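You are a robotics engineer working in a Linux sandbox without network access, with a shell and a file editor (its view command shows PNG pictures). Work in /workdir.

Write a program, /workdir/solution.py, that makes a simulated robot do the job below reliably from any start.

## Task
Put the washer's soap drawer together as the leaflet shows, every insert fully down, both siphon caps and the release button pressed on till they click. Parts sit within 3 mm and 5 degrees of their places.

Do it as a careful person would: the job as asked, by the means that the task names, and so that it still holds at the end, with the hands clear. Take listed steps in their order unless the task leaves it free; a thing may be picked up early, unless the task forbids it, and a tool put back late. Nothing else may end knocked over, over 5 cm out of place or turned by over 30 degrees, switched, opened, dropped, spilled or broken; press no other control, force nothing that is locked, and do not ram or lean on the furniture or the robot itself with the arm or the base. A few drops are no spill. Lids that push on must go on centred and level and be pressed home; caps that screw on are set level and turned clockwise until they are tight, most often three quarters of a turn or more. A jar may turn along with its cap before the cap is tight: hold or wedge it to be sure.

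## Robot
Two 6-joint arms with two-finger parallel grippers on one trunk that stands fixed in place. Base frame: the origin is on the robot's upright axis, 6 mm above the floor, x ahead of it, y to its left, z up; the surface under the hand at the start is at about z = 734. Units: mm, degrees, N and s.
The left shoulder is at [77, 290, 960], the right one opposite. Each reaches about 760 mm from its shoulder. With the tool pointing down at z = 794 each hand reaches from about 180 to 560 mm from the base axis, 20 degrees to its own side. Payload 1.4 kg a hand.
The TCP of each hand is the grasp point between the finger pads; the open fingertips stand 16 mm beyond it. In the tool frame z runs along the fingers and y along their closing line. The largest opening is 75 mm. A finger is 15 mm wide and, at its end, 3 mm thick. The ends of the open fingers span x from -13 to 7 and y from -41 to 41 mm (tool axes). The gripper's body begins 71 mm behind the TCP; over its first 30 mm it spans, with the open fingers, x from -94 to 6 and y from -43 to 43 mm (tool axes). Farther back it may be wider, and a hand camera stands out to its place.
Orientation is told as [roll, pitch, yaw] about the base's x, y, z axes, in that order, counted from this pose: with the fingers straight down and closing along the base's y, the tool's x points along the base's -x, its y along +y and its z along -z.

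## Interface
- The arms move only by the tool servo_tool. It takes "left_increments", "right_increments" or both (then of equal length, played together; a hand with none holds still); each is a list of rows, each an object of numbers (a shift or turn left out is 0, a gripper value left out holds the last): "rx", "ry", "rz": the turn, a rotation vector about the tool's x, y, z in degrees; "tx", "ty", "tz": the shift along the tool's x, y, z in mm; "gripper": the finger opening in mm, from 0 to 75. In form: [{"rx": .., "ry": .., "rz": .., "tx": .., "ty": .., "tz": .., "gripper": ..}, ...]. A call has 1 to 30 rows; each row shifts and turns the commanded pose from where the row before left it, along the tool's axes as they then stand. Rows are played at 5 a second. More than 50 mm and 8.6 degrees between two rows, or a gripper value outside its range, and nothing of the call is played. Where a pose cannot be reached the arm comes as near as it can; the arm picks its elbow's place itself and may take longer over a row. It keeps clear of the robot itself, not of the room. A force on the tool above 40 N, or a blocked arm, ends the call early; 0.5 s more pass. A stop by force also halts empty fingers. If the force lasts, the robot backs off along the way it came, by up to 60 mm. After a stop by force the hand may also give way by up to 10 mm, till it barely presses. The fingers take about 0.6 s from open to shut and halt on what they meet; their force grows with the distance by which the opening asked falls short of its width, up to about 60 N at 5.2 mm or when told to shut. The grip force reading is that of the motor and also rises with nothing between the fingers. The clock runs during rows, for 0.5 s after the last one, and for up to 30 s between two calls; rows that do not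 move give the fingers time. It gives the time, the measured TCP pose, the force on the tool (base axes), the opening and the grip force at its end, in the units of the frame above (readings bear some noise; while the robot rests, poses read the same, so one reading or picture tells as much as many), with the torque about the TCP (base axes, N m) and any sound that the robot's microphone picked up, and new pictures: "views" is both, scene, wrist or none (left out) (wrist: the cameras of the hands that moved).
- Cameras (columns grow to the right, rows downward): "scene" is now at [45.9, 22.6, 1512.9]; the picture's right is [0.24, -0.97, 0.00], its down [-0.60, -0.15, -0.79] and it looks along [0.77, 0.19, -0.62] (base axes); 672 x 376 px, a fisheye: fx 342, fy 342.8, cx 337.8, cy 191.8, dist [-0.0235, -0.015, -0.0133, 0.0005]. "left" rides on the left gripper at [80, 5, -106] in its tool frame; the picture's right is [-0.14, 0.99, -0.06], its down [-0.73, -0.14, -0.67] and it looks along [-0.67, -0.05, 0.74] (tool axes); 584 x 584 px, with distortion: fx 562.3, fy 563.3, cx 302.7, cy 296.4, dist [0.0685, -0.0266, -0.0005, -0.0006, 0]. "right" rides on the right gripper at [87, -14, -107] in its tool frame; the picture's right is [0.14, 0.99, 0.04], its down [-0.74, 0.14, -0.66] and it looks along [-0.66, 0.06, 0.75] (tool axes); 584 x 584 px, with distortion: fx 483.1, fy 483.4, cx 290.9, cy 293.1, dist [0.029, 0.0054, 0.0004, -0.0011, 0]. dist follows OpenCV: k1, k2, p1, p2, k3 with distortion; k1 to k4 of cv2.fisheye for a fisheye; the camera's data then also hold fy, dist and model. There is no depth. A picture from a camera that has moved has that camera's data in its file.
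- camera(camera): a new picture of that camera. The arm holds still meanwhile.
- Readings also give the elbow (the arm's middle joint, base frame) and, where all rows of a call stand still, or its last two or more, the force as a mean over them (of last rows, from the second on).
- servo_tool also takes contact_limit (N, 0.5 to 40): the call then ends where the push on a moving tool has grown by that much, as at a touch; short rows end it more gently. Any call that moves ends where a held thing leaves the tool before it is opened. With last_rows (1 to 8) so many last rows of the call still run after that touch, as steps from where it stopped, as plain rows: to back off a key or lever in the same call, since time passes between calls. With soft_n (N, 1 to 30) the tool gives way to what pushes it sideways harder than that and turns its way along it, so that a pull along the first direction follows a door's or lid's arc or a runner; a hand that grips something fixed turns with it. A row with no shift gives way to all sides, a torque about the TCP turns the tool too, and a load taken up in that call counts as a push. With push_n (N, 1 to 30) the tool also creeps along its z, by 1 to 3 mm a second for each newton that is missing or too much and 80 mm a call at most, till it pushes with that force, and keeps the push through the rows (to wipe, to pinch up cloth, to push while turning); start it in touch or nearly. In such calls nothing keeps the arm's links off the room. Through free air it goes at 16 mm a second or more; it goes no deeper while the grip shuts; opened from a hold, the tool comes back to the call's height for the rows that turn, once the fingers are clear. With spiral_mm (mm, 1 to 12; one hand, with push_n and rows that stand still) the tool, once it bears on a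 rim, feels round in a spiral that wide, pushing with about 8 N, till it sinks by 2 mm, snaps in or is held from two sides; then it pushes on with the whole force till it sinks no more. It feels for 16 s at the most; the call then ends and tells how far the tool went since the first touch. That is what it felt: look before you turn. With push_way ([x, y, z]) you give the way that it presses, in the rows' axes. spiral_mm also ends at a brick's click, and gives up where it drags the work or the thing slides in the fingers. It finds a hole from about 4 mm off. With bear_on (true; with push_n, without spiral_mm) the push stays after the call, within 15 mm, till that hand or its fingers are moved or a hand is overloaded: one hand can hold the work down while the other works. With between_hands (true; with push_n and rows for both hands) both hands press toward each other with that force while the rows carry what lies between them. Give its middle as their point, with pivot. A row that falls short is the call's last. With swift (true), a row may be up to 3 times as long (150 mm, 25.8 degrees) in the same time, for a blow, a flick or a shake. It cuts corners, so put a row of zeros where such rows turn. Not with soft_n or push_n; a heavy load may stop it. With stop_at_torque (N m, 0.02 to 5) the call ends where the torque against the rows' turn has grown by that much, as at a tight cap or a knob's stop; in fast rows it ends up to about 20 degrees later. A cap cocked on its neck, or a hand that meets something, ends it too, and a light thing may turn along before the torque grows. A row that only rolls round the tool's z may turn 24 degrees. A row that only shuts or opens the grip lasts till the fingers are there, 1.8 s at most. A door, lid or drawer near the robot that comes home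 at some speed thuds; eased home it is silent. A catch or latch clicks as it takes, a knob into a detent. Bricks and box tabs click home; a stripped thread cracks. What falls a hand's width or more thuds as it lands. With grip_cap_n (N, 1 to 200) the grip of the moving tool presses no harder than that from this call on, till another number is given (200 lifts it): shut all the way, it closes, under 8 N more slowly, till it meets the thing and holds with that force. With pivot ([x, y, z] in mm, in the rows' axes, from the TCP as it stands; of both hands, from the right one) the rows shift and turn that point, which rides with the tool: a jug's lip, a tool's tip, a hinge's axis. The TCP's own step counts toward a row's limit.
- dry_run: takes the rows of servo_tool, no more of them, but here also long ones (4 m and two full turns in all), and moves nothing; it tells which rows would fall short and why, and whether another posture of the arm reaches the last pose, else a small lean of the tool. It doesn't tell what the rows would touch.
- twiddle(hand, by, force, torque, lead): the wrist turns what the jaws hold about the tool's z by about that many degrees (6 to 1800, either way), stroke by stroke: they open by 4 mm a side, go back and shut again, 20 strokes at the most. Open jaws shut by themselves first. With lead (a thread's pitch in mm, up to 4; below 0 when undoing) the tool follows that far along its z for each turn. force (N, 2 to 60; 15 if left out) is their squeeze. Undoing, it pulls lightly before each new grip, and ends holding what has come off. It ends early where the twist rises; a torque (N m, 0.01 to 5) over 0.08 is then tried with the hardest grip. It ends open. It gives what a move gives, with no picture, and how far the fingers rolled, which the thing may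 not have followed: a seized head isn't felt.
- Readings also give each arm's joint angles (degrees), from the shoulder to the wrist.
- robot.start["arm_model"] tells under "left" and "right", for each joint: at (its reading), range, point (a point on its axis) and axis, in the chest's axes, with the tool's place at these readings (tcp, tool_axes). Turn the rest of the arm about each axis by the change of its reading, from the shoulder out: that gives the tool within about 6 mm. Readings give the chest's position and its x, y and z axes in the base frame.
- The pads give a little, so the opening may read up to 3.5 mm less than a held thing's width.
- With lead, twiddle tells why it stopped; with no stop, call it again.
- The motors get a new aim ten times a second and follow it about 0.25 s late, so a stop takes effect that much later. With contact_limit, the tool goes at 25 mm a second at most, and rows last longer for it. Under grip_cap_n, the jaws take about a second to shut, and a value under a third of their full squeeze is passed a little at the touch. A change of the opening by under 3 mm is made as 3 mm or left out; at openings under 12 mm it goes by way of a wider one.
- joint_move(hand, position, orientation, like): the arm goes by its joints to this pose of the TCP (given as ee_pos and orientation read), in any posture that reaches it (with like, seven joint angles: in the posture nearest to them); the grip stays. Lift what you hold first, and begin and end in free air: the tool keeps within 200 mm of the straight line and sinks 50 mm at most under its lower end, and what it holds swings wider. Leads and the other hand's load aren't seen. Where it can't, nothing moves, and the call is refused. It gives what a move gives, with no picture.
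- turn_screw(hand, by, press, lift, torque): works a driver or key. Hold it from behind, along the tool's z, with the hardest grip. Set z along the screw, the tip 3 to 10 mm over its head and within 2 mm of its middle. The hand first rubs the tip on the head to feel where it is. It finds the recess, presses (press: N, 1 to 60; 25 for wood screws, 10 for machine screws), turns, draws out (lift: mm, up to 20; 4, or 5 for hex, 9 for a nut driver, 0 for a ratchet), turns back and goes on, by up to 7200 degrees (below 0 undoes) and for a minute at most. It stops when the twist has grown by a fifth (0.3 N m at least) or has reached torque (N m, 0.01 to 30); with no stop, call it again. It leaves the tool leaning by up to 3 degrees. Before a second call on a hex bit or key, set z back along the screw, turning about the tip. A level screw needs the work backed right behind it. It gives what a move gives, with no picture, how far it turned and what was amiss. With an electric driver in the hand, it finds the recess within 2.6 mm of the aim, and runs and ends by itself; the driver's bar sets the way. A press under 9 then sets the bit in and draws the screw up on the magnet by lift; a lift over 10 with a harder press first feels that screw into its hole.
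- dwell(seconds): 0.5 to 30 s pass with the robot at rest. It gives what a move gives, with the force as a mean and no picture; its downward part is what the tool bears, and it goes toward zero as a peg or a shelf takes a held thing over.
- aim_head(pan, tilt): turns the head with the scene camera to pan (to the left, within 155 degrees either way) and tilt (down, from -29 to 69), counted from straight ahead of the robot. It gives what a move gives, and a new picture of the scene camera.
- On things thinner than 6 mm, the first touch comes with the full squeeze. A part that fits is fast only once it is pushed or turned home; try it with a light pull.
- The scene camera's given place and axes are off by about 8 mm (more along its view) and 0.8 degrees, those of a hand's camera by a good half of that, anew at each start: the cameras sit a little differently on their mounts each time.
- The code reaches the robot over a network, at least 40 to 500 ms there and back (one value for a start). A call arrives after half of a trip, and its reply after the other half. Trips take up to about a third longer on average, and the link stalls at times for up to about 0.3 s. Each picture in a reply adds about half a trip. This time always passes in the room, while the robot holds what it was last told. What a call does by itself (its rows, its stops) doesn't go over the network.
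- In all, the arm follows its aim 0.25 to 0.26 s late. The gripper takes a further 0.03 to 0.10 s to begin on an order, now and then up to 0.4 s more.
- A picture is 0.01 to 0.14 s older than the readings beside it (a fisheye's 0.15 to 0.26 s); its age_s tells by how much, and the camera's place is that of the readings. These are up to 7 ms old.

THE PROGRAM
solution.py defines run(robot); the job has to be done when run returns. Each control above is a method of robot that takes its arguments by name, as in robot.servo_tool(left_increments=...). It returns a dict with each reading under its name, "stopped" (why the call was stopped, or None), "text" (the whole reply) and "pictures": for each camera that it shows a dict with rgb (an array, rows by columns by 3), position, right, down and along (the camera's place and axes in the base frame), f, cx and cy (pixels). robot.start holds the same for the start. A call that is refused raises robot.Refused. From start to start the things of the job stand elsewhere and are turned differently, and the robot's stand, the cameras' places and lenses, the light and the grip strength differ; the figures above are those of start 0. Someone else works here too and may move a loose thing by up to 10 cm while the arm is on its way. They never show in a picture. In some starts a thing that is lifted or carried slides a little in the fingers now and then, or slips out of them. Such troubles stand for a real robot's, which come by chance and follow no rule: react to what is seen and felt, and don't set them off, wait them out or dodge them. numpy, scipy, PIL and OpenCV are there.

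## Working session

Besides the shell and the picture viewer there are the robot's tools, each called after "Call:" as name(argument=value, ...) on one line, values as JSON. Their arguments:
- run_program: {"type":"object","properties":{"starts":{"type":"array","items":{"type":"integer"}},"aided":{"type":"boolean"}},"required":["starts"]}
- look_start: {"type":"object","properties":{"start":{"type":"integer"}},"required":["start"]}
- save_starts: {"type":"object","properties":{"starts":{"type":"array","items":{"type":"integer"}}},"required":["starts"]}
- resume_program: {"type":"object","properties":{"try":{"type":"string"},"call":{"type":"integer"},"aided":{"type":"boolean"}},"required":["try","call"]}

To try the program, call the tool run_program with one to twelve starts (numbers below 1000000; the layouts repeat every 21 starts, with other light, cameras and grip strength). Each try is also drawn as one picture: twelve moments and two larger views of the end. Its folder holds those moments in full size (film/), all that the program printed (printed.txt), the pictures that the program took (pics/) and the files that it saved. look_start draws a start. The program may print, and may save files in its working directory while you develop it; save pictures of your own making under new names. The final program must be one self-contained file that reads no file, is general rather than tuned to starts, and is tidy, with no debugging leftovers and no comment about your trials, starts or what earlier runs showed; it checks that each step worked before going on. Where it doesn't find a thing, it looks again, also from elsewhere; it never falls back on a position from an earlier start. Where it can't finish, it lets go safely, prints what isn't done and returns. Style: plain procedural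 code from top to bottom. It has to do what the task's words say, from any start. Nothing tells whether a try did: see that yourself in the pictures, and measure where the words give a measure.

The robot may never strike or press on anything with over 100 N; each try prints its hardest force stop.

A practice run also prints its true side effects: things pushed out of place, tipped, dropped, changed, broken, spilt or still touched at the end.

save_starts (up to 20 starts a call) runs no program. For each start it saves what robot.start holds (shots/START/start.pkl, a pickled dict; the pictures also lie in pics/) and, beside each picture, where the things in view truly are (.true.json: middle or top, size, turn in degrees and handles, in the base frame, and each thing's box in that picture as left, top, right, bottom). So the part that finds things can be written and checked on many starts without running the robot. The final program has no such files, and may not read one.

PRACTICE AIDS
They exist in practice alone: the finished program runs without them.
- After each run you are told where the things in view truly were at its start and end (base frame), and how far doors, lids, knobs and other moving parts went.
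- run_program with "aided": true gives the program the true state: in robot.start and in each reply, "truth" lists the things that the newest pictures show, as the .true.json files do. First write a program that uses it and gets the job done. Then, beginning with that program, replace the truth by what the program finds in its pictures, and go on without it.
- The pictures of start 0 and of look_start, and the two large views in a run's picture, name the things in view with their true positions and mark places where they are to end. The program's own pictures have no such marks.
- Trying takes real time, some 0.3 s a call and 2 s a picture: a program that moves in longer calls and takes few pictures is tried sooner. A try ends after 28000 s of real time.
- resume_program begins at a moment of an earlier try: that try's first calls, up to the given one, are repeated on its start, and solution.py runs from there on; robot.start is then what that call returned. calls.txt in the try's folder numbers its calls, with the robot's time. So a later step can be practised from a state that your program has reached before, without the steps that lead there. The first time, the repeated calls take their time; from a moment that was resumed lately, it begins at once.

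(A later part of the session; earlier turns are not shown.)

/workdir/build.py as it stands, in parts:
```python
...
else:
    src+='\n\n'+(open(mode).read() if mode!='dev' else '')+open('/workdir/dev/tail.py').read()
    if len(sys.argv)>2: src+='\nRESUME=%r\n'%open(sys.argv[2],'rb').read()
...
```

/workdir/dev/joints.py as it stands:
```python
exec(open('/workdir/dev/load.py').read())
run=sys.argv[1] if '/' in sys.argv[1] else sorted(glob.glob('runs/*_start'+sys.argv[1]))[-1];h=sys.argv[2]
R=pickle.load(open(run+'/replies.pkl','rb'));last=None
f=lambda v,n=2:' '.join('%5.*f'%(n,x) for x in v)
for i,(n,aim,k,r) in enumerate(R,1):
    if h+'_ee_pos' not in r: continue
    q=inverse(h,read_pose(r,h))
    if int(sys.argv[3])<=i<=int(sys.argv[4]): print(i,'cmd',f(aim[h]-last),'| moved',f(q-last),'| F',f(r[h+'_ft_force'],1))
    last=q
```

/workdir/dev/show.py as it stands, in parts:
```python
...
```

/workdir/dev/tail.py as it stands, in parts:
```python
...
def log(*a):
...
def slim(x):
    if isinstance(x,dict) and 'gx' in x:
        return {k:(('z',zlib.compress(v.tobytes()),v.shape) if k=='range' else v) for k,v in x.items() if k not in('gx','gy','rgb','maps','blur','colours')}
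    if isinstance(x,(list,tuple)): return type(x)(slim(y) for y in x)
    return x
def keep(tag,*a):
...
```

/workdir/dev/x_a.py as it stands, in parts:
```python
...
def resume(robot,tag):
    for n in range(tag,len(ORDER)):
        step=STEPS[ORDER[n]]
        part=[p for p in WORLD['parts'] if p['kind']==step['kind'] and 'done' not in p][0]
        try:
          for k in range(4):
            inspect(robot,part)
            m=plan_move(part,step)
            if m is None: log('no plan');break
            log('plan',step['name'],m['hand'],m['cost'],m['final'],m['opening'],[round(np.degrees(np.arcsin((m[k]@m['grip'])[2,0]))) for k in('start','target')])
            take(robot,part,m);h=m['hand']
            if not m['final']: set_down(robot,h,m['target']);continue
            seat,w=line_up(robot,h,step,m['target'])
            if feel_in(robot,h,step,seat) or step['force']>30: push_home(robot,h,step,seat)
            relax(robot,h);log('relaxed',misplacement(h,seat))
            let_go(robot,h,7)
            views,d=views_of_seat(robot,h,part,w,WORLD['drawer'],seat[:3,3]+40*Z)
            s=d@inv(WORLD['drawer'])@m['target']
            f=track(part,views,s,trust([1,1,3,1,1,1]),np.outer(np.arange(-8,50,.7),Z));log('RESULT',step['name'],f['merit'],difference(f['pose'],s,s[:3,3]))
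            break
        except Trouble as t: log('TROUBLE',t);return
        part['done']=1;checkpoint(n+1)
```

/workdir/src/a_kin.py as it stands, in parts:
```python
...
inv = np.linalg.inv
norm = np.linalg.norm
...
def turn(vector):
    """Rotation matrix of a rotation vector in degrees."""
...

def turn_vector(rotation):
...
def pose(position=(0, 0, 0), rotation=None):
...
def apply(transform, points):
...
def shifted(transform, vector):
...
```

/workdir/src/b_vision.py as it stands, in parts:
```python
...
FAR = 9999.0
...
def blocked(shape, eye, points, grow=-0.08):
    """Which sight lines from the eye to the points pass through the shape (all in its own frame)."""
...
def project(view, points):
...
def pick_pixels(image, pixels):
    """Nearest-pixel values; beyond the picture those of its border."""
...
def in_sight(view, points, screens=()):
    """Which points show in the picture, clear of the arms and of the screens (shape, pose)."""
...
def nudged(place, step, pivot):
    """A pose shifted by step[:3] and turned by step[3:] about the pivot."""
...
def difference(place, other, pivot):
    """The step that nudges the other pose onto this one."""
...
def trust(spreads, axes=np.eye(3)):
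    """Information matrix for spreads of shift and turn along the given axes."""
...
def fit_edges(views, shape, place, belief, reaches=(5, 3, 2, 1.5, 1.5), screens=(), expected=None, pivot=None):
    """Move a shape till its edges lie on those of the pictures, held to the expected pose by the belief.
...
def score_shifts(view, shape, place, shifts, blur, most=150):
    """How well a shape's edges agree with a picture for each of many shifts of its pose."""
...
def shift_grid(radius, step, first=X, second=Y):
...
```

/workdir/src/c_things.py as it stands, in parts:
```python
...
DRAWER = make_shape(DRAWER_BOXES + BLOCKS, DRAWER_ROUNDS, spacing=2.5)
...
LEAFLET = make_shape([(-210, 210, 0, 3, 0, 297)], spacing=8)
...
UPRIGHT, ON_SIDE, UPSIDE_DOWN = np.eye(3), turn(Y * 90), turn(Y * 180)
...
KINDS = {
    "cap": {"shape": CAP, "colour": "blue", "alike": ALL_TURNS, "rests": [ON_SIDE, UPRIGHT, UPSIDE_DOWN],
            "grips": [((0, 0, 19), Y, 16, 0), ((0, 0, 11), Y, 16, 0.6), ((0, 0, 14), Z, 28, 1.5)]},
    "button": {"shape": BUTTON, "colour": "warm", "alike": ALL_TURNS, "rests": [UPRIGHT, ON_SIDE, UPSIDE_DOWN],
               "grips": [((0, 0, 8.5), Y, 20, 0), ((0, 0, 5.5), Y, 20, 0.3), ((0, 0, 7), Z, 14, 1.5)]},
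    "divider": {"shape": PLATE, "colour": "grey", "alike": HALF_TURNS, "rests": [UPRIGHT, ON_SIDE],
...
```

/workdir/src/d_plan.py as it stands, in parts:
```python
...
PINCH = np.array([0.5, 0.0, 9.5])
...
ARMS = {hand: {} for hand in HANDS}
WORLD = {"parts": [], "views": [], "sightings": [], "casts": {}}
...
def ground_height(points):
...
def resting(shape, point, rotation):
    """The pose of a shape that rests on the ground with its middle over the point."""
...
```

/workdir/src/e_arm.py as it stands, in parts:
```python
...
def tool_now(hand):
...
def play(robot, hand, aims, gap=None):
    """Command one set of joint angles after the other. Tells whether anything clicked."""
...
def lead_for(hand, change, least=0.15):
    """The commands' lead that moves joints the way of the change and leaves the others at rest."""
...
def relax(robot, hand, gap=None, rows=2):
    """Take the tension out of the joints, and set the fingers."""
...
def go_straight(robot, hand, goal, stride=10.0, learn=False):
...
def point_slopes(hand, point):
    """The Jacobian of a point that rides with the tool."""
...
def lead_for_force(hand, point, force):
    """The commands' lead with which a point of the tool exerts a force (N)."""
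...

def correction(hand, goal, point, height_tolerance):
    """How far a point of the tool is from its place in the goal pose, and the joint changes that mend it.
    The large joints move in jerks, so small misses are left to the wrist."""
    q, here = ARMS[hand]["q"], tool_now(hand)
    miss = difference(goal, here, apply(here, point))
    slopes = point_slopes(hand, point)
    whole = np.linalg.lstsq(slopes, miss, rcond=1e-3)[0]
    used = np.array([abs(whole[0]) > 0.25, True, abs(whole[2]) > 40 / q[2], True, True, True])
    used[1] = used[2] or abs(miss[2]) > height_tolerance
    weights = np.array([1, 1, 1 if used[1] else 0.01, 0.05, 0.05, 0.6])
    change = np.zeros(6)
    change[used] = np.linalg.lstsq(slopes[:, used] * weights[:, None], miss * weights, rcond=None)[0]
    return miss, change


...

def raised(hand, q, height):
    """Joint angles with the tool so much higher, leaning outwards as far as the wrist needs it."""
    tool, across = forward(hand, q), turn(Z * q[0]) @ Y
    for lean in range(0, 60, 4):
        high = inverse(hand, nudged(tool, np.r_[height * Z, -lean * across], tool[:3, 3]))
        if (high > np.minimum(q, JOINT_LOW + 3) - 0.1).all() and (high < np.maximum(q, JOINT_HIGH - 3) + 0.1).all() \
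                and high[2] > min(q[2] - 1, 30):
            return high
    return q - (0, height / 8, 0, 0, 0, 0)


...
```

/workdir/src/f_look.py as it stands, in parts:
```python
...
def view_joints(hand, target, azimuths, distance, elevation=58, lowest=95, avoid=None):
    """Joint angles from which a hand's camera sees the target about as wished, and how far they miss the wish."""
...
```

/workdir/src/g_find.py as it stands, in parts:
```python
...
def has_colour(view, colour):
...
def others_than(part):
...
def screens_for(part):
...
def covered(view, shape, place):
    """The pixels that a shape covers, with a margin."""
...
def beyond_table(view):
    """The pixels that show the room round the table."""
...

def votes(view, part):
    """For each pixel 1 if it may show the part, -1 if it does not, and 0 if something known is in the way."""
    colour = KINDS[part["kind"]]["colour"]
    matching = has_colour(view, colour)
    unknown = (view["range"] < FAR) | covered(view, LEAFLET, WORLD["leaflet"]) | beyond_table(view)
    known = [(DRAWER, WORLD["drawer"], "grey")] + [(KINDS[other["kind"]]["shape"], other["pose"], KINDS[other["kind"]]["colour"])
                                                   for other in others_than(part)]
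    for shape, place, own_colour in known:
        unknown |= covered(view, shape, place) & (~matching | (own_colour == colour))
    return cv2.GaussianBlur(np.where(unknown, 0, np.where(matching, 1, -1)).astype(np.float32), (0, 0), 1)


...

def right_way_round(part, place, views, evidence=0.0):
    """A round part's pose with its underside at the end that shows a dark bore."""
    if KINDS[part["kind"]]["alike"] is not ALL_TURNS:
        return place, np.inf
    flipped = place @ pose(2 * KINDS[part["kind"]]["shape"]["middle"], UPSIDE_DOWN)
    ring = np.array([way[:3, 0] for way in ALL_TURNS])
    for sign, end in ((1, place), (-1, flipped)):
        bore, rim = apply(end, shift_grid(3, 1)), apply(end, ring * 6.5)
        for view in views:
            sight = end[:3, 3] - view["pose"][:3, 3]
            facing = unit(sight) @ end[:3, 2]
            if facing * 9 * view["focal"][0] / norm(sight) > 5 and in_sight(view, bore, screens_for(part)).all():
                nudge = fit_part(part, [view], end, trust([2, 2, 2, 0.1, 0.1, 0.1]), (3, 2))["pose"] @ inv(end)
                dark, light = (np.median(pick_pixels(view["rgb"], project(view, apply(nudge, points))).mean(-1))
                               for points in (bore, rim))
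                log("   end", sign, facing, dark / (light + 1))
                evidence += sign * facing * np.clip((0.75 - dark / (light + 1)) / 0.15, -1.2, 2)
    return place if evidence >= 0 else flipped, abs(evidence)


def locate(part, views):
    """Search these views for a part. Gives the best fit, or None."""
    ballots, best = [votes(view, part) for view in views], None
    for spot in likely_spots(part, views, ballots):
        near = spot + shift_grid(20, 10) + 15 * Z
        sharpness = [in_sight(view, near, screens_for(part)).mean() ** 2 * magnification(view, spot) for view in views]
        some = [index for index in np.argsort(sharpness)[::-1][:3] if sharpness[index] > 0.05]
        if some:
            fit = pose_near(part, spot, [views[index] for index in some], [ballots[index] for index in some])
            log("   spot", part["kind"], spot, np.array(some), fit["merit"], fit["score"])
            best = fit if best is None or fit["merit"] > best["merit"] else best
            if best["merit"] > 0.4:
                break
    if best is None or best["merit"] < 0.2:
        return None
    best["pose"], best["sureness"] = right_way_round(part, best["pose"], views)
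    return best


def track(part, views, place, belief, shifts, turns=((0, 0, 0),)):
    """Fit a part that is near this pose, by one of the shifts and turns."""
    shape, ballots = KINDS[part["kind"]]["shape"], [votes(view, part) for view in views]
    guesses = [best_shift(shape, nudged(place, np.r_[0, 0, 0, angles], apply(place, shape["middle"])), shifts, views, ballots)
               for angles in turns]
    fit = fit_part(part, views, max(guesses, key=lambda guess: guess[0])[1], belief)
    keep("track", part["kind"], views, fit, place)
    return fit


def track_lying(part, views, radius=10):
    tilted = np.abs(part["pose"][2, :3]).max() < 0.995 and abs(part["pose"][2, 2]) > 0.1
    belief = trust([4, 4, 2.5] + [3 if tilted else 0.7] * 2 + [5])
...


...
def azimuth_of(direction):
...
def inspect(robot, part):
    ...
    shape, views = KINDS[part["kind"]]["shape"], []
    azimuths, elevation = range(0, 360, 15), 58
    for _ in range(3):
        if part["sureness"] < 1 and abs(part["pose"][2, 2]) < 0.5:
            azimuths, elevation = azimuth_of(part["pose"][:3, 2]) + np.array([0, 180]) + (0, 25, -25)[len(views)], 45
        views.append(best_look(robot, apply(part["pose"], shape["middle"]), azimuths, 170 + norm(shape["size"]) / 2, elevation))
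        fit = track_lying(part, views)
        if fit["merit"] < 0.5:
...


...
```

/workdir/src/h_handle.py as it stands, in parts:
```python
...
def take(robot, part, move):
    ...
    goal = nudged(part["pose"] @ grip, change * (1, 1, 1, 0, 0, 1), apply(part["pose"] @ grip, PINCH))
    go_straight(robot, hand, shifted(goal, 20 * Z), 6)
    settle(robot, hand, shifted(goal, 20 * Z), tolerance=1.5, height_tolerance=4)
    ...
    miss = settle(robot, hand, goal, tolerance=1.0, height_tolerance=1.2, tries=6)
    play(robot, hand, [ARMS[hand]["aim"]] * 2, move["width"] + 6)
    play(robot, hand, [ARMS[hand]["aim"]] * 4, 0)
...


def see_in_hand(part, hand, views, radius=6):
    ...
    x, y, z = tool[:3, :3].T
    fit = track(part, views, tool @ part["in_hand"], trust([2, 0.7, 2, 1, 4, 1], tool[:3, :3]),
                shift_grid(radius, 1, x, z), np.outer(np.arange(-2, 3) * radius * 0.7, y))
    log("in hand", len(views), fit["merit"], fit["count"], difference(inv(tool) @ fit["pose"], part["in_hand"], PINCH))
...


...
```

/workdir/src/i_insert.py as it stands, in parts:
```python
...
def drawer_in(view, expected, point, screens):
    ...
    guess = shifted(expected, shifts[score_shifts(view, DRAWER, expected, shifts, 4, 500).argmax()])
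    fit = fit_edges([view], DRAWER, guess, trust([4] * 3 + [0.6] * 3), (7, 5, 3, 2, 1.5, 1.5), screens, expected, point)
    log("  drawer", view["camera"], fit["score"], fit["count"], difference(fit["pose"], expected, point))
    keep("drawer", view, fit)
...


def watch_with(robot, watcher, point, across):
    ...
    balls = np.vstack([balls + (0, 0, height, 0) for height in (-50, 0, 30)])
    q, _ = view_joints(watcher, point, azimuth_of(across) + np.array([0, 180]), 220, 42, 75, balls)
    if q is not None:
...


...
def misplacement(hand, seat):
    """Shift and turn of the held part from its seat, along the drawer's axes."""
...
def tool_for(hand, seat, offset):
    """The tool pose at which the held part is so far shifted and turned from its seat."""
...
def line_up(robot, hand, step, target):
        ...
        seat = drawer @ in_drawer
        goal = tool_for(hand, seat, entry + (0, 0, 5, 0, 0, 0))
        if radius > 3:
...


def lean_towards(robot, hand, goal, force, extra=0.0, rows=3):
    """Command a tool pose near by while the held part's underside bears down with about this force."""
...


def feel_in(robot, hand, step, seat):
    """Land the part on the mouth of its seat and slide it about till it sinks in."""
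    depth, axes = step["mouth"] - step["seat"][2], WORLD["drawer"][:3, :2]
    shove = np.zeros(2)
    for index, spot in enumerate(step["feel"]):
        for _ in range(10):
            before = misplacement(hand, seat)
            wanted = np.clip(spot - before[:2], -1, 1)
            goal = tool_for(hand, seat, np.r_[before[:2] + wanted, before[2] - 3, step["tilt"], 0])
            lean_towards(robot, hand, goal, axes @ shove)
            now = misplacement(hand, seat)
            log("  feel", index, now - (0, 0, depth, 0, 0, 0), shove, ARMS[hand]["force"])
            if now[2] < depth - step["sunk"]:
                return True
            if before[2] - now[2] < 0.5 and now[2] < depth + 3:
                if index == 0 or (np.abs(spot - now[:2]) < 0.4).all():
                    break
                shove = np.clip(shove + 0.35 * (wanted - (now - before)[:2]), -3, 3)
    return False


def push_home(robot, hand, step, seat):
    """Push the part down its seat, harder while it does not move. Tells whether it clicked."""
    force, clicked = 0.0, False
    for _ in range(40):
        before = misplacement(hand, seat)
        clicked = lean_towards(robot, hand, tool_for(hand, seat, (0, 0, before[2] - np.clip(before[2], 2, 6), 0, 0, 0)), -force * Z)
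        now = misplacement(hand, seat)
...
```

```bash
cd /workdir && python - <<'E'
p='src/g_find.py';s=open(p).read()
a=s.index('def votes(');b=s.index('def right_way_round')
s=s[:a]+'''def votes(view, part, place=None):
    """For each pixel 1 if it may show the part, -1 if it does not, and 0 if something known is in the way.
    With the part's rough pose, only what stands before it is in the way."""
    kind = KINDS[part["kind"]]
    matching, unknown = has_colour(view, kind["colour"]), view["range"] < FAR
    if place is None:
        unknown |= covered(view, LEAFLET, WORLD["leaflet"]) | beyond_table(view)
    known = [(DRAWER, WORLD["drawer"], "grey")] + [(KINDS[other["kind"]]["shape"], other["pose"], KINDS[other["kind"]]["colour"])
                                                   for other in others_than(part)]
    for shape, where, colour in known:
        before = place is None or blocked(shape, apply(inv(where), view["pose"][:3, 3]),
                                          apply(inv(where) @ place, kind["shape"]["filling"])).any()
        unknown |= covered(view, shape, where) & np.where(matching, colour == kind["colour"], before)
    return cv2.GaussianBlur(np.where(unknown, 0, np.where(matching, 1, -1)).astype(np.float32), (0, 0), 1)


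def singled_out(view, part, ballot):
    """A view with the votes for a part, and with only the edges next to that part's colour."""
    near = cv2.dilate(has_colour(view, KINDS[part["kind"]]["colour"]).astype(np.uint8), np.ones((9, 9), np.uint8))
    weight = (0.05 + 0.95 * cv2.GaussianBlur(near.astype(np.float32), (0, 0), 1))[..., None]
    return dict(view, gx=view["gx"] * weight, gy=view["gy"] * weight, ballot=ballot, blur=None)


def likely_spots(part, views, ballots, count=3):
    """Points above the ground that have the part's colour in all views, the best first."""
    shape = KINDS[part["kind"]]["shape"]
    grid = np.stack(np.meshgrid(np.arange(170, 800, 5.0), np.arange(-600, 600, 5.0), [0.0], indexing="ij"), -1)[:, :, 0]
    grid[..., 2] = ground_height(grid)
    layers = [sum(pick_pixels(ballot, project(view, grid + height * Z)) for view, ballot in zip(views, ballots))
              for height in np.arange(5, shape["size"][2], 15)]
    merit, spots = ndimage.gaussian_filter(np.square(np.maximum(layers, 0)).sum(0), norm(shape["size"]) / 25), []
    for _ in range(count):
        if merit.max() > 0.01:
            spots.append(grid.reshape(-1, 3)[merit.argmax()])
            merit[norm(grid - spots[-1], axis=-1) < 0.4 * norm(shape["size"]) + 10] = 0
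    return spots


def magnification(view, point):
    return view["focal"][0] / norm(view["pose"][:3, 3] - point)


def best_shift(shape, place, shifts, views, reluctance=0.0):
    """The best agreement of edges and colour over these shifts of a pose, and the pose that has it."""
    filling, scores = apply(place, shape["filling"][:30]) + shifts[:, None], -reluctance * norm(shifts, axis=1)
    for view in views:
        blur = 2.5 * max(magnification(view, place[:3, 3]), 1.3)
        blur = view["blur"] if abs((view["blur"] or 0) - blur) < 1.5 else int(blur + 0.5)
        scores += (score_shifts(view, shape, place, shifts, blur, 70)
                   + 0.4 * pick_pixels(view["ballot"], project(view, filling)).mean(1))
    return scores.max(), shifted(place, shifts[scores.argmax()])


def colour_share(part, place, views, screens):
    """How much of a part at this pose has the part's colour, where it is in sight."""
    kind, hits = KINDS[part["kind"]], []
    points = apply(place, kind["shape"]["filling"])
    for view in views:
        hits += list(pick_pixels(has_colour(view, kind["colour"]), project(view, points[in_sight(view, points, screens)])))
    return np.sum(hits) / (len(hits) + 1)


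def fit_part(part, views, place, belief, reaches=(7, 5, 3, 2, 1.5), expected=None, pivot=None):
    """An edge fit of a part, with a merit that also counts its colour."""
    screens = screens_for(part)
    fit = fit_edges(views, KINDS[part["kind"]]["shape"], place, belief, reaches, screens, expected, pivot)
    fit["merit"] = fit["score"] * min(colour_share(part, fit["pose"], views, screens) / 0.85, 1)
    return fit


def leaning_guess(shape, place, views):
    """Tip a pose about, step by step, while that improves it."""
    shifts = np.vstack([shift_grid(5, 2.5) + height * Z for height in (-5, -2.5, 0, 2.5, 5)])
    score = -np.inf
    for angle in (10, 10, 10, 5, 5, 2.5):
        for axis in (X, -X, Y, -Y, Z, -Z):
            guess = best_shift(shape, nudged(place, np.r_[0, 0, 0, angle * axis], apply(place, shape["middle"])), shifts, views)
            score, place = max((score, place), guess, key=lambda choice: choice[0])
    return place


def pose_near(part, spot, views):
    """The best fit of a part that lies about this spot in any way."""
    kind = KINDS[part["kind"]]
    shape, size = kind["shape"], norm(kind["shape"]["size"])
    shifts, guesses = shift_grid(8 + size / 6, 1.5 + size / 60), []
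    for rest in kind["rests"]:
        span = 360 // len(kind["alike"]) if abs(rest[2, 2]) > 0.9 else 360
        for yaw in np.arange(0, span, 15 if size < 50 else 7.5 if rest is UPRIGHT else 12):
            guesses.append(best_shift(shape, resting(shape, spot, turn(Z * yaw) @ rest), shifts, views))
    guesses.sort(key=lambda guess: -guess[0])
    distinct = []
    for _, guess in guesses:
        if all(norm(turn_vector(guess @ inv(other))) > 25 for other in distinct):
            distinct.append(guess)
    fits = [fit_part(part, views, guess, trust([5, 5, 2, 0.3, 0.3, 8])) for guess in distinct[:3]]
    best = max(fits, key=lambda fit: fit["merit"])
    if best["merit"] < 0.55:
        for guess in distinct[:2]:
            fit = fit_part(part, views, leaning_guess(shape, guess, views), trust([4] * 6))
            best = fit if fit["merit"] > best["merit"] + 0.06 else best
    return best


'''+s[b:]
s=s.replace("[views[index] for index in some], [ballots[index] for index in some])","[singled_out(views[index], part, ballots[index]) for index in some])")
a=s.index('def track(');b=s.index('def track_lying')
s=s[:a]+'''def track(part, views, place, belief, shifts, turns=((0, 0, 0),), pivot=None):
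    """Fit a part that is near this pose, by about one of the shifts and turns."""
    shape, views = KINDS[part["kind"]]["shape"], [singled_out(view, part, votes(view, part, place)) for view in views]
    pivot = apply(place, shape["middle"]) if pivot is None else pivot
    guesses = [best_shift(shape, nudged(place, np.r_[0, 0, 0, angles], pivot), shifts, views, 0.005) for angles in turns]
    guesses.sort(key=lambda guess: -guess[0])
    fits = [fit_part(part, views, guess, belief, expected=place, pivot=pivot) for _, guess in guesses[:2] + [(0, place)]]
    fit = max(fits, key=lambda choice: choice["merit"] - 0.005 * norm(difference(choice["pose"], place, pivot)[:3]))
    keep("track", part["kind"], views, fit, place, belief, shifts, turns, pivot, WORLD["parts"], WORLD["drawer"])
    return fit


'''+s[b:]
s=s.replace('''    azimuths, elevation = range(0, 360, 15), 58
''','''    azimuths, elevation = range(0, 360, 15), 58
    if part["pose"][2, 2] > 0.9 and shape["size"][0] < 0.2 * shape["size"][1]:
        azimuths, elevation = azimuth_of(part["pose"][:3, 0]) + np.array([-30, 0, 30, 150, 180, 210]), 50
''')
open(p,'w').write(s)
p='dev/tail.py';s=open(p).read()
s=s.replace("'maps','blur','colours'","'maps','blur','colours','ballot'")
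open(p,'w').write(s)

p='src/e_arm.py';s=open(p).read()
a=s.index('def correction(');b=s.index('def raised(')
s=s[:a]+'''def wrist_change(hand, goal, point, lowered=False):
    """The change of the wrist's joints that brings a point of the tool over its place in the goal pose, and the
    miss that it mends. If the shoulder is yet to lower the tool to the goal, its arc is allowed for."""
    here, slopes = tool_now(hand), point_slopes(hand, point)
    miss = difference(goal, here, apply(here, point))
    rows, joints = ([0, 1, 5, 2], [3, 4, 5, 1]) if lowered else ([0, 1, 5], [3, 4, 5])
    change = np.r_[0, 0, 0, np.linalg.lstsq(slopes[np.ix_(rows, joints)], miss[rows], rcond=0.01)[0][:3]]
    return change, miss - lowered * slopes[:, 1] * miss[2] / slopes[2, 1]


def nudge_wrist(robot, hand, change, boost, extra=0.0):
    """Turn the wrist's joints a little. The boost grows for those that lag."""
    before, way = ARMS[hand]["q"], np.sign(change) * (np.abs(change) > (1, 1, 1, 0.06, 0.08, 0.25))
    sides = (way > 0).astype(int), np.arange(6)
    change = np.clip(change, -2, 2) * np.abs(way)
    clicked = play(robot, hand, [before + change + lead_for(hand, way) + way * boost[sides] + extra] * 2)
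    boost[sides] += 0.8 * np.clip(way * (before + change - ARMS[hand]["q"]), -0.3, 0.5)
    return clicked


def settle(robot, hand, goal, point=PINCH, tolerance=1.0, lowered=False, tries=7):
    """Bring a point of the tool over its place in the goal pose. The large joints move in jerks,
    so this is left to the wrist. Gives what is left to go."""
    boost = np.zeros((2, 6))
    change, miss = wrist_change(hand, goal, point, lowered)
    for _ in range(tries):
        if norm(miss[:2]) < tolerance and abs(miss[5]) < tolerance:
            break
        nudge_wrist(robot, hand, change, boost)
        change, miss = wrist_change(hand, goal, point, lowered)
    return miss


'''+s[b:]
open(p,'w').write(s)

p='src/h_handle.py';s=open(p).read()
a=s.index('    go_straight(robot, hand, shifted(goal, 20 * Z), 6)');b=s.index('    play(robot, hand, [ARMS[hand]["aim"]] * 2, move["width"] + 6)')
s=s[:a]+'''    if norm((goal - tool_now(hand))[:2, 3]) > 5:
        go_straight(robot, hand, shifted(goal, 30 * Z))
    settle(robot, hand, goal, tolerance=(move["opening"] - move["width"]) / 9)
    for _ in range(3):
        go_straight(robot, hand, goal, 8)
        if abs((goal - tool_now(hand))[2, 3]) < 2.2:
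            break
    miss = settle(robot, hand, goal, tries=5)
    relax(robot, hand, move["width"] + 6)
'''+s[s.index('\n',b)+1:]
s=s.replace("np.outer(np.arange(-2, 3) * radius * 0.7, y))","np.outer(np.arange(-2, 3) * radius * 0.5, y), apply(tool, PINCH))")
s=s.replace("trust([2, 0.7, 2, 1, 4, 1]","trust([3, 0.7, 3, 1, 3, 1]")
open(p,'w').write(s)

p='src/i_insert.py';s=open(p).read()
s=s.replace('''    fit = fit_edges([view], DRAWER, guess, trust([4] * 3 + [0.6] * 3), (7, 5, 3, 2, 1.5, 1.5), screens, expected, point)
''','''    fits = [fit_edges([view], DRAWER, start, trust([3] * 3 + [0.6] * 3), (7, 5, 3, 2, 1.5, 1.5), screens, expected, point)
            for start in (guess, expected)]
    fit = max(fits, key=lambda choice: choice["score"])
''')
s=s.replace("view_joints(watcher, point, azimuth_of(across) + np.array([0, 180]), 220, 42, 75, balls)","view_joints(watcher, point - 45 * Z, azimuth_of(across) + np.array([-15, 15, 165, 195]), 250, 50, 75, balls)")
a=s.index('        goal = tool_for(hand, seat, entry + (0, 0, 5, 0, 0, 0))');b=s.index('def lean_towards')
s=s[:a]+'''        goal = tool_for(hand, seat, entry)
        if norm((misplacement(hand, seat) - entry)[:3] - 8 * Z) > 5:
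            go_straight(robot, hand, shifted(goal, 8 * Z), 7)
        miss = settle(robot, hand, goal, part["in_hand"][:3, 3], radius / 6, lowered=True)
        log("lined up", miss, misplacement(hand, seat) - entry)
    return seat, watched


'''+s[b:]
a=s.index('def feel_in');b=s.index('def push_home')
s=s[:a]+'''def feel_in(robot, hand, step, seat):
    """Land the part on the mouth of its seat by the shoulder, and slide it about by the wrist till it sinks in."""
    depth, point = step["mouth"] - step["seat"][2], ARMS[hand]["held"]["in_hand"][:3, 3]
    shoulder = np.eye(6)[1]
    bearing = shoulder * (np.ptp(ARMS[hand]["leads"][:, 1]) / 2 + 1.0)
    boost, now = np.zeros((2, 6)), misplacement(hand, seat)
    for index, spot in enumerate(step["feel"]):
        for _ in range(8):
            before, landed = now, now[2] < depth + 2.5
            wanted = np.clip(spot - now[:2], -1.2, 1.2) * (index > 0)
            change = wrist_change(hand, tool_for(hand, seat, now * (1, 1, 1, 1, 1, 0) + np.r_[wanted, 0, 0, 0, 0]), point, True)[0]
            nudge_wrist(robot, hand, change * (index > 0), boost, bearing + landed * lead_for_force(hand, point, -2 * Z) * (1 - shoulder))
            now = misplacement(hand, seat)
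            log("  feel", index, now - (0, 0, depth, 0, 0, 0), boost[:, 3:5].ravel(), ARMS[hand]["force"])
            if now[2] < depth - step["sunk"]:
                return True
            if before[2] - now[2] < 1:
                if now[2] > depth + 2.5:
                    bearing += 0.3 * shoulder
                elif index == 0 or (np.abs(spot - now[:2]) < 0.4).all():
                    break
    return False


'''+s[b:]
s=s.replace("np.clip(before[2], 2, 6)","np.clip(before[2], 2, 9)")
open(p,'w').write(s)
E
grep -n "correction" src/*.py; sed -i 's/^ORDER=.*/ORDER=[0,1,6,7,4]/' dev/x_a.py
python - <<'E'
import re
s=open('/workdir/dev/x_a.py').read()
s=s.replace("and 'done' not in p][0]","and 'done' not in p][-1]")
open('/workdir/dev/x_a.py','w').write(s)
E
python build.py dev/x_a.py runs/013_start0/state_0029.pkl; sed -n 27,32p runs/013_start0/calls.txt | cut -c1-150
```

```text
1726 lines
27 79.4 s servo_tool
28 79.5 s camera
29 84.4 s servo_tool
30 94.6 s servo_tool
31 94.8 s camera
32 97.2 s servo_tool
```

Call:
resume_program(try="013_start0", call=29, aided=true)

```text
start 0: the program ran to its end; ended at 494 s after 237 calls; force stops 0; side effects: drawer front is still touched; picture: runs/014_start0/film.png
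truly, at the start (base frame, mm): grey divider middle [515.0, 223.0, 776.0], turned -86.0 degrees; green liquid gate middle [420.0, 195.0, 776.0], turned -105.0 degrees; yellow strainer middle [394.0, -291.0, 776.0], turned 13.0 degrees; blue grille middle [547.0, -324.0, 757.0], turned 18.0 degrees; front panel middle [520.0, 337.0, 778.0], turned 139.0 degrees; blue siphon cap middle [489.0, 191.0, 753.0], turned 123.0 degrees; blue siphon cap middle [555.0, -238.0, 753.0], turned -161.0 degrees; orange release button middle [466.0, -212.0, 752.0], turned -131.0 degrees; soap drawer middle [450.0, -14.0, 769.0], turned -86.0 degrees; drawer work board middle [489.0, 0.0, 746.0], turned -86.0 degrees
truly, at the end (base frame, mm): grey divider middle [515.0, 223.0, 776.0], turned -86.0 degrees; green liquid gate middle [420.0, 195.0, 776.0], turned -105.0 degrees; yellow strainer middle [394.0, -291.0, 776.0], turned 13.0 degrees; blue grille middle [547.0, -323.0, 757.0], turned 18.0 degrees; front panel middle [295.0, -405.0, 767.0], turned 13.0 degrees; orange release button middle [459.0, -130.0, 790.0], turned -163.0 degrees; soap drawer middle [450.0, -14.0, 769.0], turned -86.0 degrees
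calls 237 pics 38 sim 494 real 509 wait 476
```

```bash
cd /workdir && grep -v -E "tour|spot|end " $(ls -d runs/* | tail -1)/log.txt | cut -c1-170
```

```text
2/1 inspect cap 0.7 [ 1.8  1.9 -2.  -0.2  0.2 -0.3]
2/1 plan first siphon cap right 8.14 False 42.0 [-40, 40]
4/2 take cap 0.76 97 [-0.3 -0.6  0.9 -0.2  0.2  0.3]
12/2 gripped [ 0.8 -0.7 -2.9  0.4  0.  -0.2] 14.2 [-1.1  1.5  3.2 -0.1  0.1  0.4]
15/3 in hand 1 0.58 40 [-1.1  0.3  0.  -0.   0.7  0. ]
17/3 down [ 0.7  2.   3.5  0.7 -0.   0.2] [-1.  -0.8  1.7]
23/4 inspect cap 0.77 [ 3.   3.5 -2.1 -0.  -0.4  0.1]
23/4 plan first siphon cap left 0.67 True 42.0 [-5, -5]
26/5 take cap 0.74 98 [-2.8 -0.8  1.9 -0.2  1.  -0.1]
32/5 gripped [ 0.1 -0.5 -4.  -0.2  0.3  0.1] 14.8 [-0.5  0.4  4.1  0.2 -0.3 -0.1]
36/6   drawer left 0.65 661 [-1.5 -1.7  0.5  0.1 -0.1 -0. ]
37/7   drawer right 0.68 1290 [-1.3  0.9  0.6  0.2  0.1  0.2]
37/7 in hand 2 0.68 83 [-0.7 -0.  -2.5  0.  -2.6 -0. ]
39/7 lined up [-0.3  0.4  0.   0.1 -0.1 -0.1] [ 2.9  3.6 10.8  1.  -0.9  0.1]
40/8   drawer left 0.63 561 [ 0.1  0.1  0.2 -0.5 -0.2 -0.1]
41/9   drawer right 0.67 1269 [-1.   0.7  0.6  0.2  0.1  0. ]
41/9 in hand 2 0.7 82 [ 0.2 -0.1  0.2 -0.3  0.4  0. ]
41/9 lined up [-0.1 -0.2  0.  -0.7  0.1 -0.3] [ 2.2  3.2 10.4  1.1 -0.1  0.3]
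42/9   feel 0 [2.3 3.3 9.5 1.1 0.  0.3] [0. 0. 0. 0.] [-0.6  1.5  1.1]
43/9   feel 0 [0.1 0.8 1.5 0.2 0.6 0.3] [0. 0. 0. 0.] [-3.9  2.1  0.7]
44/9   feel 0 [-0.8 -0.8 -4.2 -0.3  0.9  0.3] [0. 0. 0. 0.] [-0.4  1.4  0.7]
45/9   push 0.0 [-1.7  0.8  9.3  0.   0.4 -0.1] [ 5.8 -3.5 -1.1] 14.6
46/9   push 0.0 [-0.1 -0.7  2.7  0.1  0.3 -0.2] [-1.6  1.6  1.3] 14.6
47/9   push 0.0 [-2.   0.6  2.6  0.2  0.3  0. ] [0.  0.8 1.8] 14.6
48/9   push 4.0 [-0.6 -0.4  1.4  0.1  0.3 -0.2] [-3.7  3.   5.4] 14.6
49/9   push 8.0 [-1.8  0.   0.7  0.   0.3  0.3] [-1.1  0.3  7.8] 14.6
50/9   push 12.0 [ 0.  -1.4 -0.5  0.   0.3 -0.2] [-1.3  0.6 14.7] 14.6
51/9 !! None ['heard: snap']
51/9   push 16.0 [-1.9 -0.5 -1.8 -0.2  0.4  0.2] [-4.7  3.5 15.8] 14.6
52/9   push 20.0 [-0.5 -1.9 -2.2 -0.1  0.2 -0.2] [ 2.1 -1.4 21.6] 14.6
53/9   push 24.0 [-2.  -1.1 -3.3 -0.4  0.4  0.2] [-2.9  2.3 25.5] 14.6
54/9   push 28.0 [-1.6 -3.8 -4.3 -0.4  0.4 -0.3] [ 1.3 -0.8 26.5] 14.6
55/9   push 32.0 [ -4.4  -4.9 -10.1  -1.2   0.9   0.4] [-2.   2.9 31.6] 14.6
56/9   push 32.0 [-2.6 -5.4 -9.3 -1.   0.7 -0.1] [-0.7  1.2 30.8] 14.6
57/9 relaxed [-0.8 -0.5  0.9  0.3  0.2  0. ]
62/10   drawer left 0.57 678 [-1.  -1.3  1.4 -0.2 -0.   0. ]
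63/11   drawer right 0.67 1280 [-1.1  0.6  0.6  0.2  0.1  0. ]
63/11 RESULT first siphon cap 0.67 [ 0.2 -0.4  0.7 -1.4 -0.5  0. ]
63/11 checkpoint 1
65/12 inspect cap 0.74 [-2.6 -1.  -1.1 -0.  -0.  -0.2]
65/12 plan second siphon cap left 11.96 False 34.0 [0, 0]
67/13 take cap 0.72 95 [ 0.2 -1.3 -1.3 -0.  -0.   0.5]
76/13 gripped [ 2.2 -1.3 -1.6  0.1 -0.6 -0. ] 14.6 [ 0.1  1.1  1.9  0.   0.  -0.1]
80/14 in hand 1 0.76 38 [-1.3 -0.2 -1.6  0.   3.2  0.2]
82/14 down [-2.6 -1.7 -1.3  0.2  0.2 -0.4] [-2.   2.4  0.9]
83/14 down [-3.5 -1.7 -2.1  0.3  0.3 -0.5] [-1.6  2.2  1.7]
89/15 inspect cap 0.74 [ 2.5  2.2  0.4 -0.2  0.  -0.2]
89/15 plan second siphon cap left 7.54 False 42.0 [-45, 35]
91/16 take cap 0.74 98 [-1.5 -1.6 -0.6  1.1 -0.3  0.3]
95/16 gripped [ 0.2  0.2 -3.2 -0.2 -0.1 -0.1] 14.8 [-0.7 -0.5  3.2  0.2  0.1  0.1]
98/17 in hand 1 0.78 41 [-3.2 -0.4  3.5 -0.1  0.7 -0.1]
100/17 down [-1.5 -0.2 -3.1 -0.1  0.2  0.3] [-1.5  1.6  1.6]
101/17 down [-1.1 -1.2 -4.8 -0.4  0.1  0.3] [0.6 1.1 1.4]
102/17 down [-1.1 -0.4 -5.3 -0.1  0.1  0.2] [-2.3  2.7  2. ]
108/18 inspect cap 0.75 [ 2.   0.3 -1.7 -0.2 -0.4  0.1]
108/18 plan second siphon cap right 1.38 True 42.0 [0, 0]
111/19 take cap 0.75 98 [-0.8 -1.8  1.6  0.3  0.9 -0. ]
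118/19 gripped [ 0.1  0.  -4.1 -0.1 -0.1 -0.2] 14.8 [ 0.2 -0.1  4.2  0.  -0.   0.2]
122/20   drawer right 0.65 1121 [-0.7  1.4 -0.2  0.2  0.1  0.1]
123/21   drawer left 0.69 1128 [-1.7 -1.8 -1.4 -0.2  0.4 -0.1]
123/21 in hand 2 0.68 87 [ 0.8 -0.2 -1.3  0.1 -3.5  0. ]
127/21 lined up [-0.3 -0.3  0.  -1.4 -1.1 -0.2] [-2.6  4.1 11.7  0.2  2.2  0.2]
128/22   drawer right 0.64 938 [ 0.9 -2.3  0.7  0.1 -0.1 -0.2]
129/23   drawer left 0.68 1060 [-1.5 -1.9 -1.  -0.3  0.3 -0.1]
129/23 in hand 2 0.68 89 [ 0.1  0.1  0.1  0.1 -0.2  0. ]
132/23 lined up [-0.4  0.3  0.  -0.5 -0.9  0.2] [-2.1  4.4 12.5  0.4  1.3 -0.2]
133/23   feel 0 [-0.7  2.7  7.6 -0.1  1.  -0.2] [0. 0. 0. 0.] [-6.  -3.7  0.2]
134/23   feel 0 [-0.1  1.4  2.4 -0.6  0.7 -0.1] [0. 0. 0. 0.] [-2.9 -2.1  0. ]
135/23   feel 0 [-0.7  1.4  0.3 -0.7  0.7 -0.1] [0. 0. 0. 0.] [-0.9 -0.1  1.6]
136/23   feel 0 [-0.7  1.4  0.2 -0.7  0.7 -0.1] [0. 0. 0. 0.] [-0.6 -1.   3.3]
137/23   feel 1 [ 0.6 -0.6 -7.1 -1.4  0.3 -0.2] [0.  0.  0.3 0. ] [-2.9 -1.1  1. ]
138/23   push 0.0 [-1.3  0.2  4.1 -0.4  0.3 -0.1] [ 5.2  3.9 -1.6] 14.8
139/23   push 0.0 [-0.9  0.3  2.8 -0.4  0.2  0. ] [0.4 0.8 0.8] 14.8
140/23   push 4.0 [-0.7  0.5  1.8 -0.3  0.3 -0.2] [4.4 4.6 5.6] 14.8
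141/23   push 8.0 [-1.8 -0.4  0.8 -0.4  0.4  0. ] [1.4 2.2 6.4] 14.8
142/23   push 12.0 [-1.  -0.2 -0.1 -0.3  0.6 -0.2] [ 2.9  2.  11.1] 14.8
143/23   push 16.0 [-1.4 -0.9 -2.4 -0.4  0.5 -0.1] [-2.  -0.4 16.8] 14.8
144/23   push 16.0 [-2.  -1.1 -2.  -0.4  0.5  0. ] [ 1.   1.4 17.4] 14.8
145/23 !! None ['heard: snap']
145/23   push 20.0 [-1.  -1.1 -3.4 -0.5  0.5 -0.1] [ 0.4  0.5 19.9] 14.8
146/23   push 24.0 [-1.6 -1.8 -4.7 -0.5  0.5  0. ] [ 0.8 -0.6 25. ] 14.8
147/23   push 28.0 [ 0.3 -3.4 -8.3 -1.1  0.1 -0.1] [ 0.  -0.4 30.2] 14.8
148/23   push 28.0 [-1.5 -1.5 -5.3 -0.5  0.5  0. ] [-2.8 -0.9 27.2] 14.8
149/23   push 32.0 [  0.9  -5.1 -12.6  -1.4  -0.   -0.2] [-3.9 -2.9 32.9] 14.8
150/23   push 32.0 [-0.7 -4.  -9.7 -1.1  0.1  0.1] [ 0.1 -0.2 30.9] 14.8
151/23 relaxed [ 0.9  0.4  0.4 -0.2  0.2 -0.2]
156/24   drawer right 0.67 959 [ 1.  -1.4  1.8  0.2  0.1  0. ]
157/25   drawer left 0.67 1107 [-1.2 -1.9 -0.9 -0.2  0.4  0. ]
157/25 RESULT second siphon cap 0.41 [ 0.2 -0.2  0.8  0.4  0.4  0. ]
157/25 checkpoint 2
159/26 inspect button 0.64 [ 1.6  2.  -3.1 -0.2 -0.1  1.7]
159/26 plan release button right 1.23 True 46.0 [0, 0]
161/27 take button 0.69 97 [ 0.1 -5.1 -0.8 -0.2 -0.  -0. ]
171/27 gripped [ 0.8  0.2 -4.6 -0.1 -0.8 -0. ] 18.4 [-0.8 -0.2  4.5  0.   0.8  0. ]
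175/28   drawer right 0.73 449 [-0.1  1.2  0.5 -0.7 -0.1  0.2]
176/29   drawer left 0.7 844 [-0.2 -0.7  0.6 -0.4  0.3  0.1]
176/29 in hand 2 0.58 83 [ 1.7 -0.1 -4.9 -0.1  5.1 -0. ]
179/29 lined up [ 0.1  1.1  0.  -0.6 -0.8  0.2] [ 0.1  3.5  9.5  0.5  1.  -0.2]
180/30   drawer right 0.7 431 [ 0.6 -1.3  0.6  0.  -0.1 -0.1]
181/31   drawer left 0.69 843 [ 0.   0.2  0.6 -0.3  0.2  0.2]
181/31 in hand 2 0.56 86 [ 0.1  0.1 -0.1  0.1  0.6 -0. ]
182/31 lined up [-0.3  0.1  0.  -1.  -0.8  0.1] [-0.8  3.6  8.8  0.4  1.4 -0.1]
183/31   feel 0 [-0.5  0.5  0.8 -0.7  1.1 -0. ] [0. 0. 0. 0.] [-4.8 -1.4  0.7]
184/31   feel 0 [ 0.1 -0.9 -3.4 -1.2  1.  -0.1] [0. 0. 0. 0.] [-4.  -0.2  2. ]
185/31   push 0.0 [-0.8  0.1  3.4 -0.3  0.5  0.2] [ 2.7  1.3 -0.2] 18.4
186/31   push 0.0 [-0.8 -0.5  0.7 -0.2  0.5  0.2] [ 0.4 -0.3  2. ] 18.4
187/31   push 0.0 [-0.9 -0.5  0.5 -0.2  0.5  0.2] [-0.5 -0.6  2.3] 18.4
188/31   push 4.0 [-0.6 -0.7 -0.9 -0.4  0.4  0.1] [-1.4 -0.4  7.1] 18.4
189/31   push 8.0 [-0.5 -0.9 -2.  -0.4  0.3  0.1] [ 0.6 -0.2 10.4] 18.4
190/31   push 12.0 [-0.1 -1.3 -2.9 -0.5  0.3  0.1] [-2.8 -0.6 15.6] 18.4
191/31   push 16.0 [-0.6 -1.5 -3.4 -0.5  0.2 -0. ] [ 0.2  0.2 19.3] 18.4
192/31   push 20.0 [ 1.1 -1.4 -4.6 -0.6  0.2 -0.2] [-0.6 -1.2 22.8] 18.4
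193/31 !! None ['heard: snap']
193/31   push 24.0 [ 0.8 -4.3 -7.6 -1.1  0.  -0.1] [-0.7 -1.8 26.6] 18.4
194/31   push 24.0 [ 1.2 -5.  -9.5 -1.3 -0.  -0.1] [-1.6 -0.8 27.8] 18.4
195/31   push 24.0 [ 0.9 -5.1 -9.6 -1.3 -0.  -0. ] [-2.  -2.3 27.5] 18.4
196/31   push 28.0 [  1.4  -5.8 -12.   -1.6  -0.1  -0. ] [ 0.  -0.8 30.4] 18.4
197/31   push 28.0 [  1.5  -5.5 -11.6  -1.5  -0.1  -0.1] [-0.3 -0.7 30. ] 18.4
198/31   push 32.0 [  2.2  -5.8 -13.   -1.6  -0.1  -0. ] [-0.8 -0.9 35.6] 18.4
199/31 !! None ['heard: pop']
199/31 relaxed [ 1.1 -0.1 -1.6 -0.7  0.4 -0.2]
204/32   drawer right 0.74 370 [ 0.5 -0.2  2.1 -0.9 -0.2  0.1]
205/33   drawer left 0.7 805 [ 0.1  0.3  0.6 -0.4  0.2  0.3]
205/33 RESULT release button 0.61 [ 0.6 -0.2  0.5 -0.1 -0.1  0. ]
205/33 checkpoint 3
208/34 inspect panel 0.58 [ 1.   0.4 -0.4 -0.5 -2.  -0.1]
208/34 plan front panel left 28.23 False 40.0 [-51, -50]
210/35 take panel 0.81 263 [ 2.6  2.2 -0.5  1.3  1.5 -0.5]
216/35 gripped [ 0.8 -0.3 -2.1 -1.  -0.  -0.1] 13.5 [-0.9  0.4  2.2  1.  -0.   0.1]
221/36 in hand 1 0.85 217 [ 4.2  0.2 -4.4  0.6 -0.9  0.5]
223/36 down [-4.1 -9.8  9.8 -1.5 -0.6 -0.5] [-1.7  5.7  1.4]
231/37 inspect panel 0.76 [ 1.7 -1.6 -5.4  1.  -1.4 -1.5]
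231/37 plan front panel right 10.83 False 40.0 [6, 5]
233/38 take panel 0.68 314 [ 0.3 -3.7  0.5 -1.6 -0.3 -0.4]
237/38 gripped [ 0.5  0.3  0.3 -0.2 -0.3 -0.3] 20.3 [-0.4  0.1  0.1  0.2  0.3  0.3]
237/38 TROUBLE the panel is not where it should be
```

```bash
cd /workdir && python dev/joints.py 0 left 27 30; python dev/joints.py 0 right 112 115;  python dev/joints.py 0 right 162 168; python dev/joints.py 0 right 196 200; python dev/show.py 0 15 37 63 176 205 221 233 231
```

```text
27 cmd -0.16  3.23  2.51 -4.80  0.05 -0.13 | moved -0.21  1.92  1.75 -4.08  0.00  0.04 | F  -0.6   0.0   1.4
28 cmd  0.05  1.31  0.05 -0.72  0.05 -0.90 | moved  0.02 -0.01  0.00 -0.48 -0.02 -0.27 | F  -0.6   0.7   0.7
29 cmd  0.03  1.31  0.05  0.75  0.07  0.10 | moved  0.03  0.03 -0.08  0.16 -0.07  0.06 | F   0.7  -0.4   0.6
30 cmd -0.06 -0.18 -0.04  1.05  0.94  0.03 | moved -0.07 -0.11  0.08  0.73  0.48  0.01 | F   1.0  -1.0  -0.4
112 cmd -0.08 -0.07 -0.14  0.64 -1.90  0.08 | moved  0.04 -0.02 -0.20  0.34 -1.10 -0.01 | F   0.4  -0.2  -0.8
113 cmd -0.80  3.18  3.06 -5.50  1.79  1.30 | moved -0.55  1.81  2.48 -4.82  1.03  0.82 | F  -0.3   0.4   1.8
114 cmd -0.03  1.37 -0.03 -0.18  0.14 -0.83 | moved  0.01  0.04 -0.01 -0.03 -0.00 -0.11 | F  -1.2  -1.5   1.1
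115 cmd -0.04  1.33 -0.02 -0.15  0.14 -0.06 | moved -0.00 -0.02  0.05 -0.02  0.00  0.10 | F  -0.7  -2.1   0.9
162 cmd -1.04 -0.13  1.32 -0.79  0.04 -0.98 | moved -0.95  0.06 -0.04  0.03  0.08 -0.16 | F   1.5   0.2   0.3
163 cmd -0.05 -0.17 -0.09  1.39  0.92  0.00 | moved  0.03 -0.06 -0.00  1.36  0.15  0.04 | F  -2.7  -0.7   0.7
164 cmd  0.08  4.39  2.88 -7.09 -0.19 -0.14 | moved  0.05  3.52  1.38 -5.61 -0.10 -0.03 | F  -0.1   0.7   3.2
165 cmd  0.03 -0.25  1.50 -1.48 -0.09 -0.10 | moved  0.01 -0.00 -0.13  0.13 -0.00 -0.01 | F   1.1  -0.8   2.4
166 cmd  0.02 -0.25  1.64 -1.62 -0.09 -0.10 | moved -0.01 -0.00  0.00 -0.00  0.00  0.01 | F   1.5   0.7   2.2
167 cmd -0.05 -0.17 -0.09  1.03  0.72  0.00 | moved -0.03 -0.13  0.04  1.03  0.10  0.01 | F  -2.2   0.2   1.5
168 cmd -0.05 -0.17 -0.09 -0.99  0.03  0.00 | moved -0.03 -0.03  0.03 -0.14 -0.05  0.03 | F  -1.9  -0.6  -0.2
196 cmd  0.20  9.18  5.25 -2.67 -5.25 -1.03 | moved -0.03  0.37 -0.06  0.00 -0.00 -0.00 | F   0.0  -0.8  30.4
197 cmd  0.24  7.87  5.41 -3.30 -5.24 -1.07 | moved -0.01 -0.10  0.07 -0.06 -0.03 -0.08 | F  -0.3  -0.7  30.0
198 cmd  0.24 10.25  5.95 -3.18 -5.81 -0.28 | moved -0.09  0.15  0.10 -0.17  0.03  0.18 | F  -0.8  -0.9  35.6
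199 cmd -0.05 -0.11 -0.11 -0.11  0.03  0.00 | moved -0.22 -0.96 -1.16  1.08  0.30  0.02 | F  -5.3  -1.8   3.0
200 cmd -0.05 -0.11 -0.11 -0.11  0.03  0.00 | moved -0.09 -0.03 -0.78  1.00  0.06  0.07 | F  -4.6  -1.1  -0.7
```

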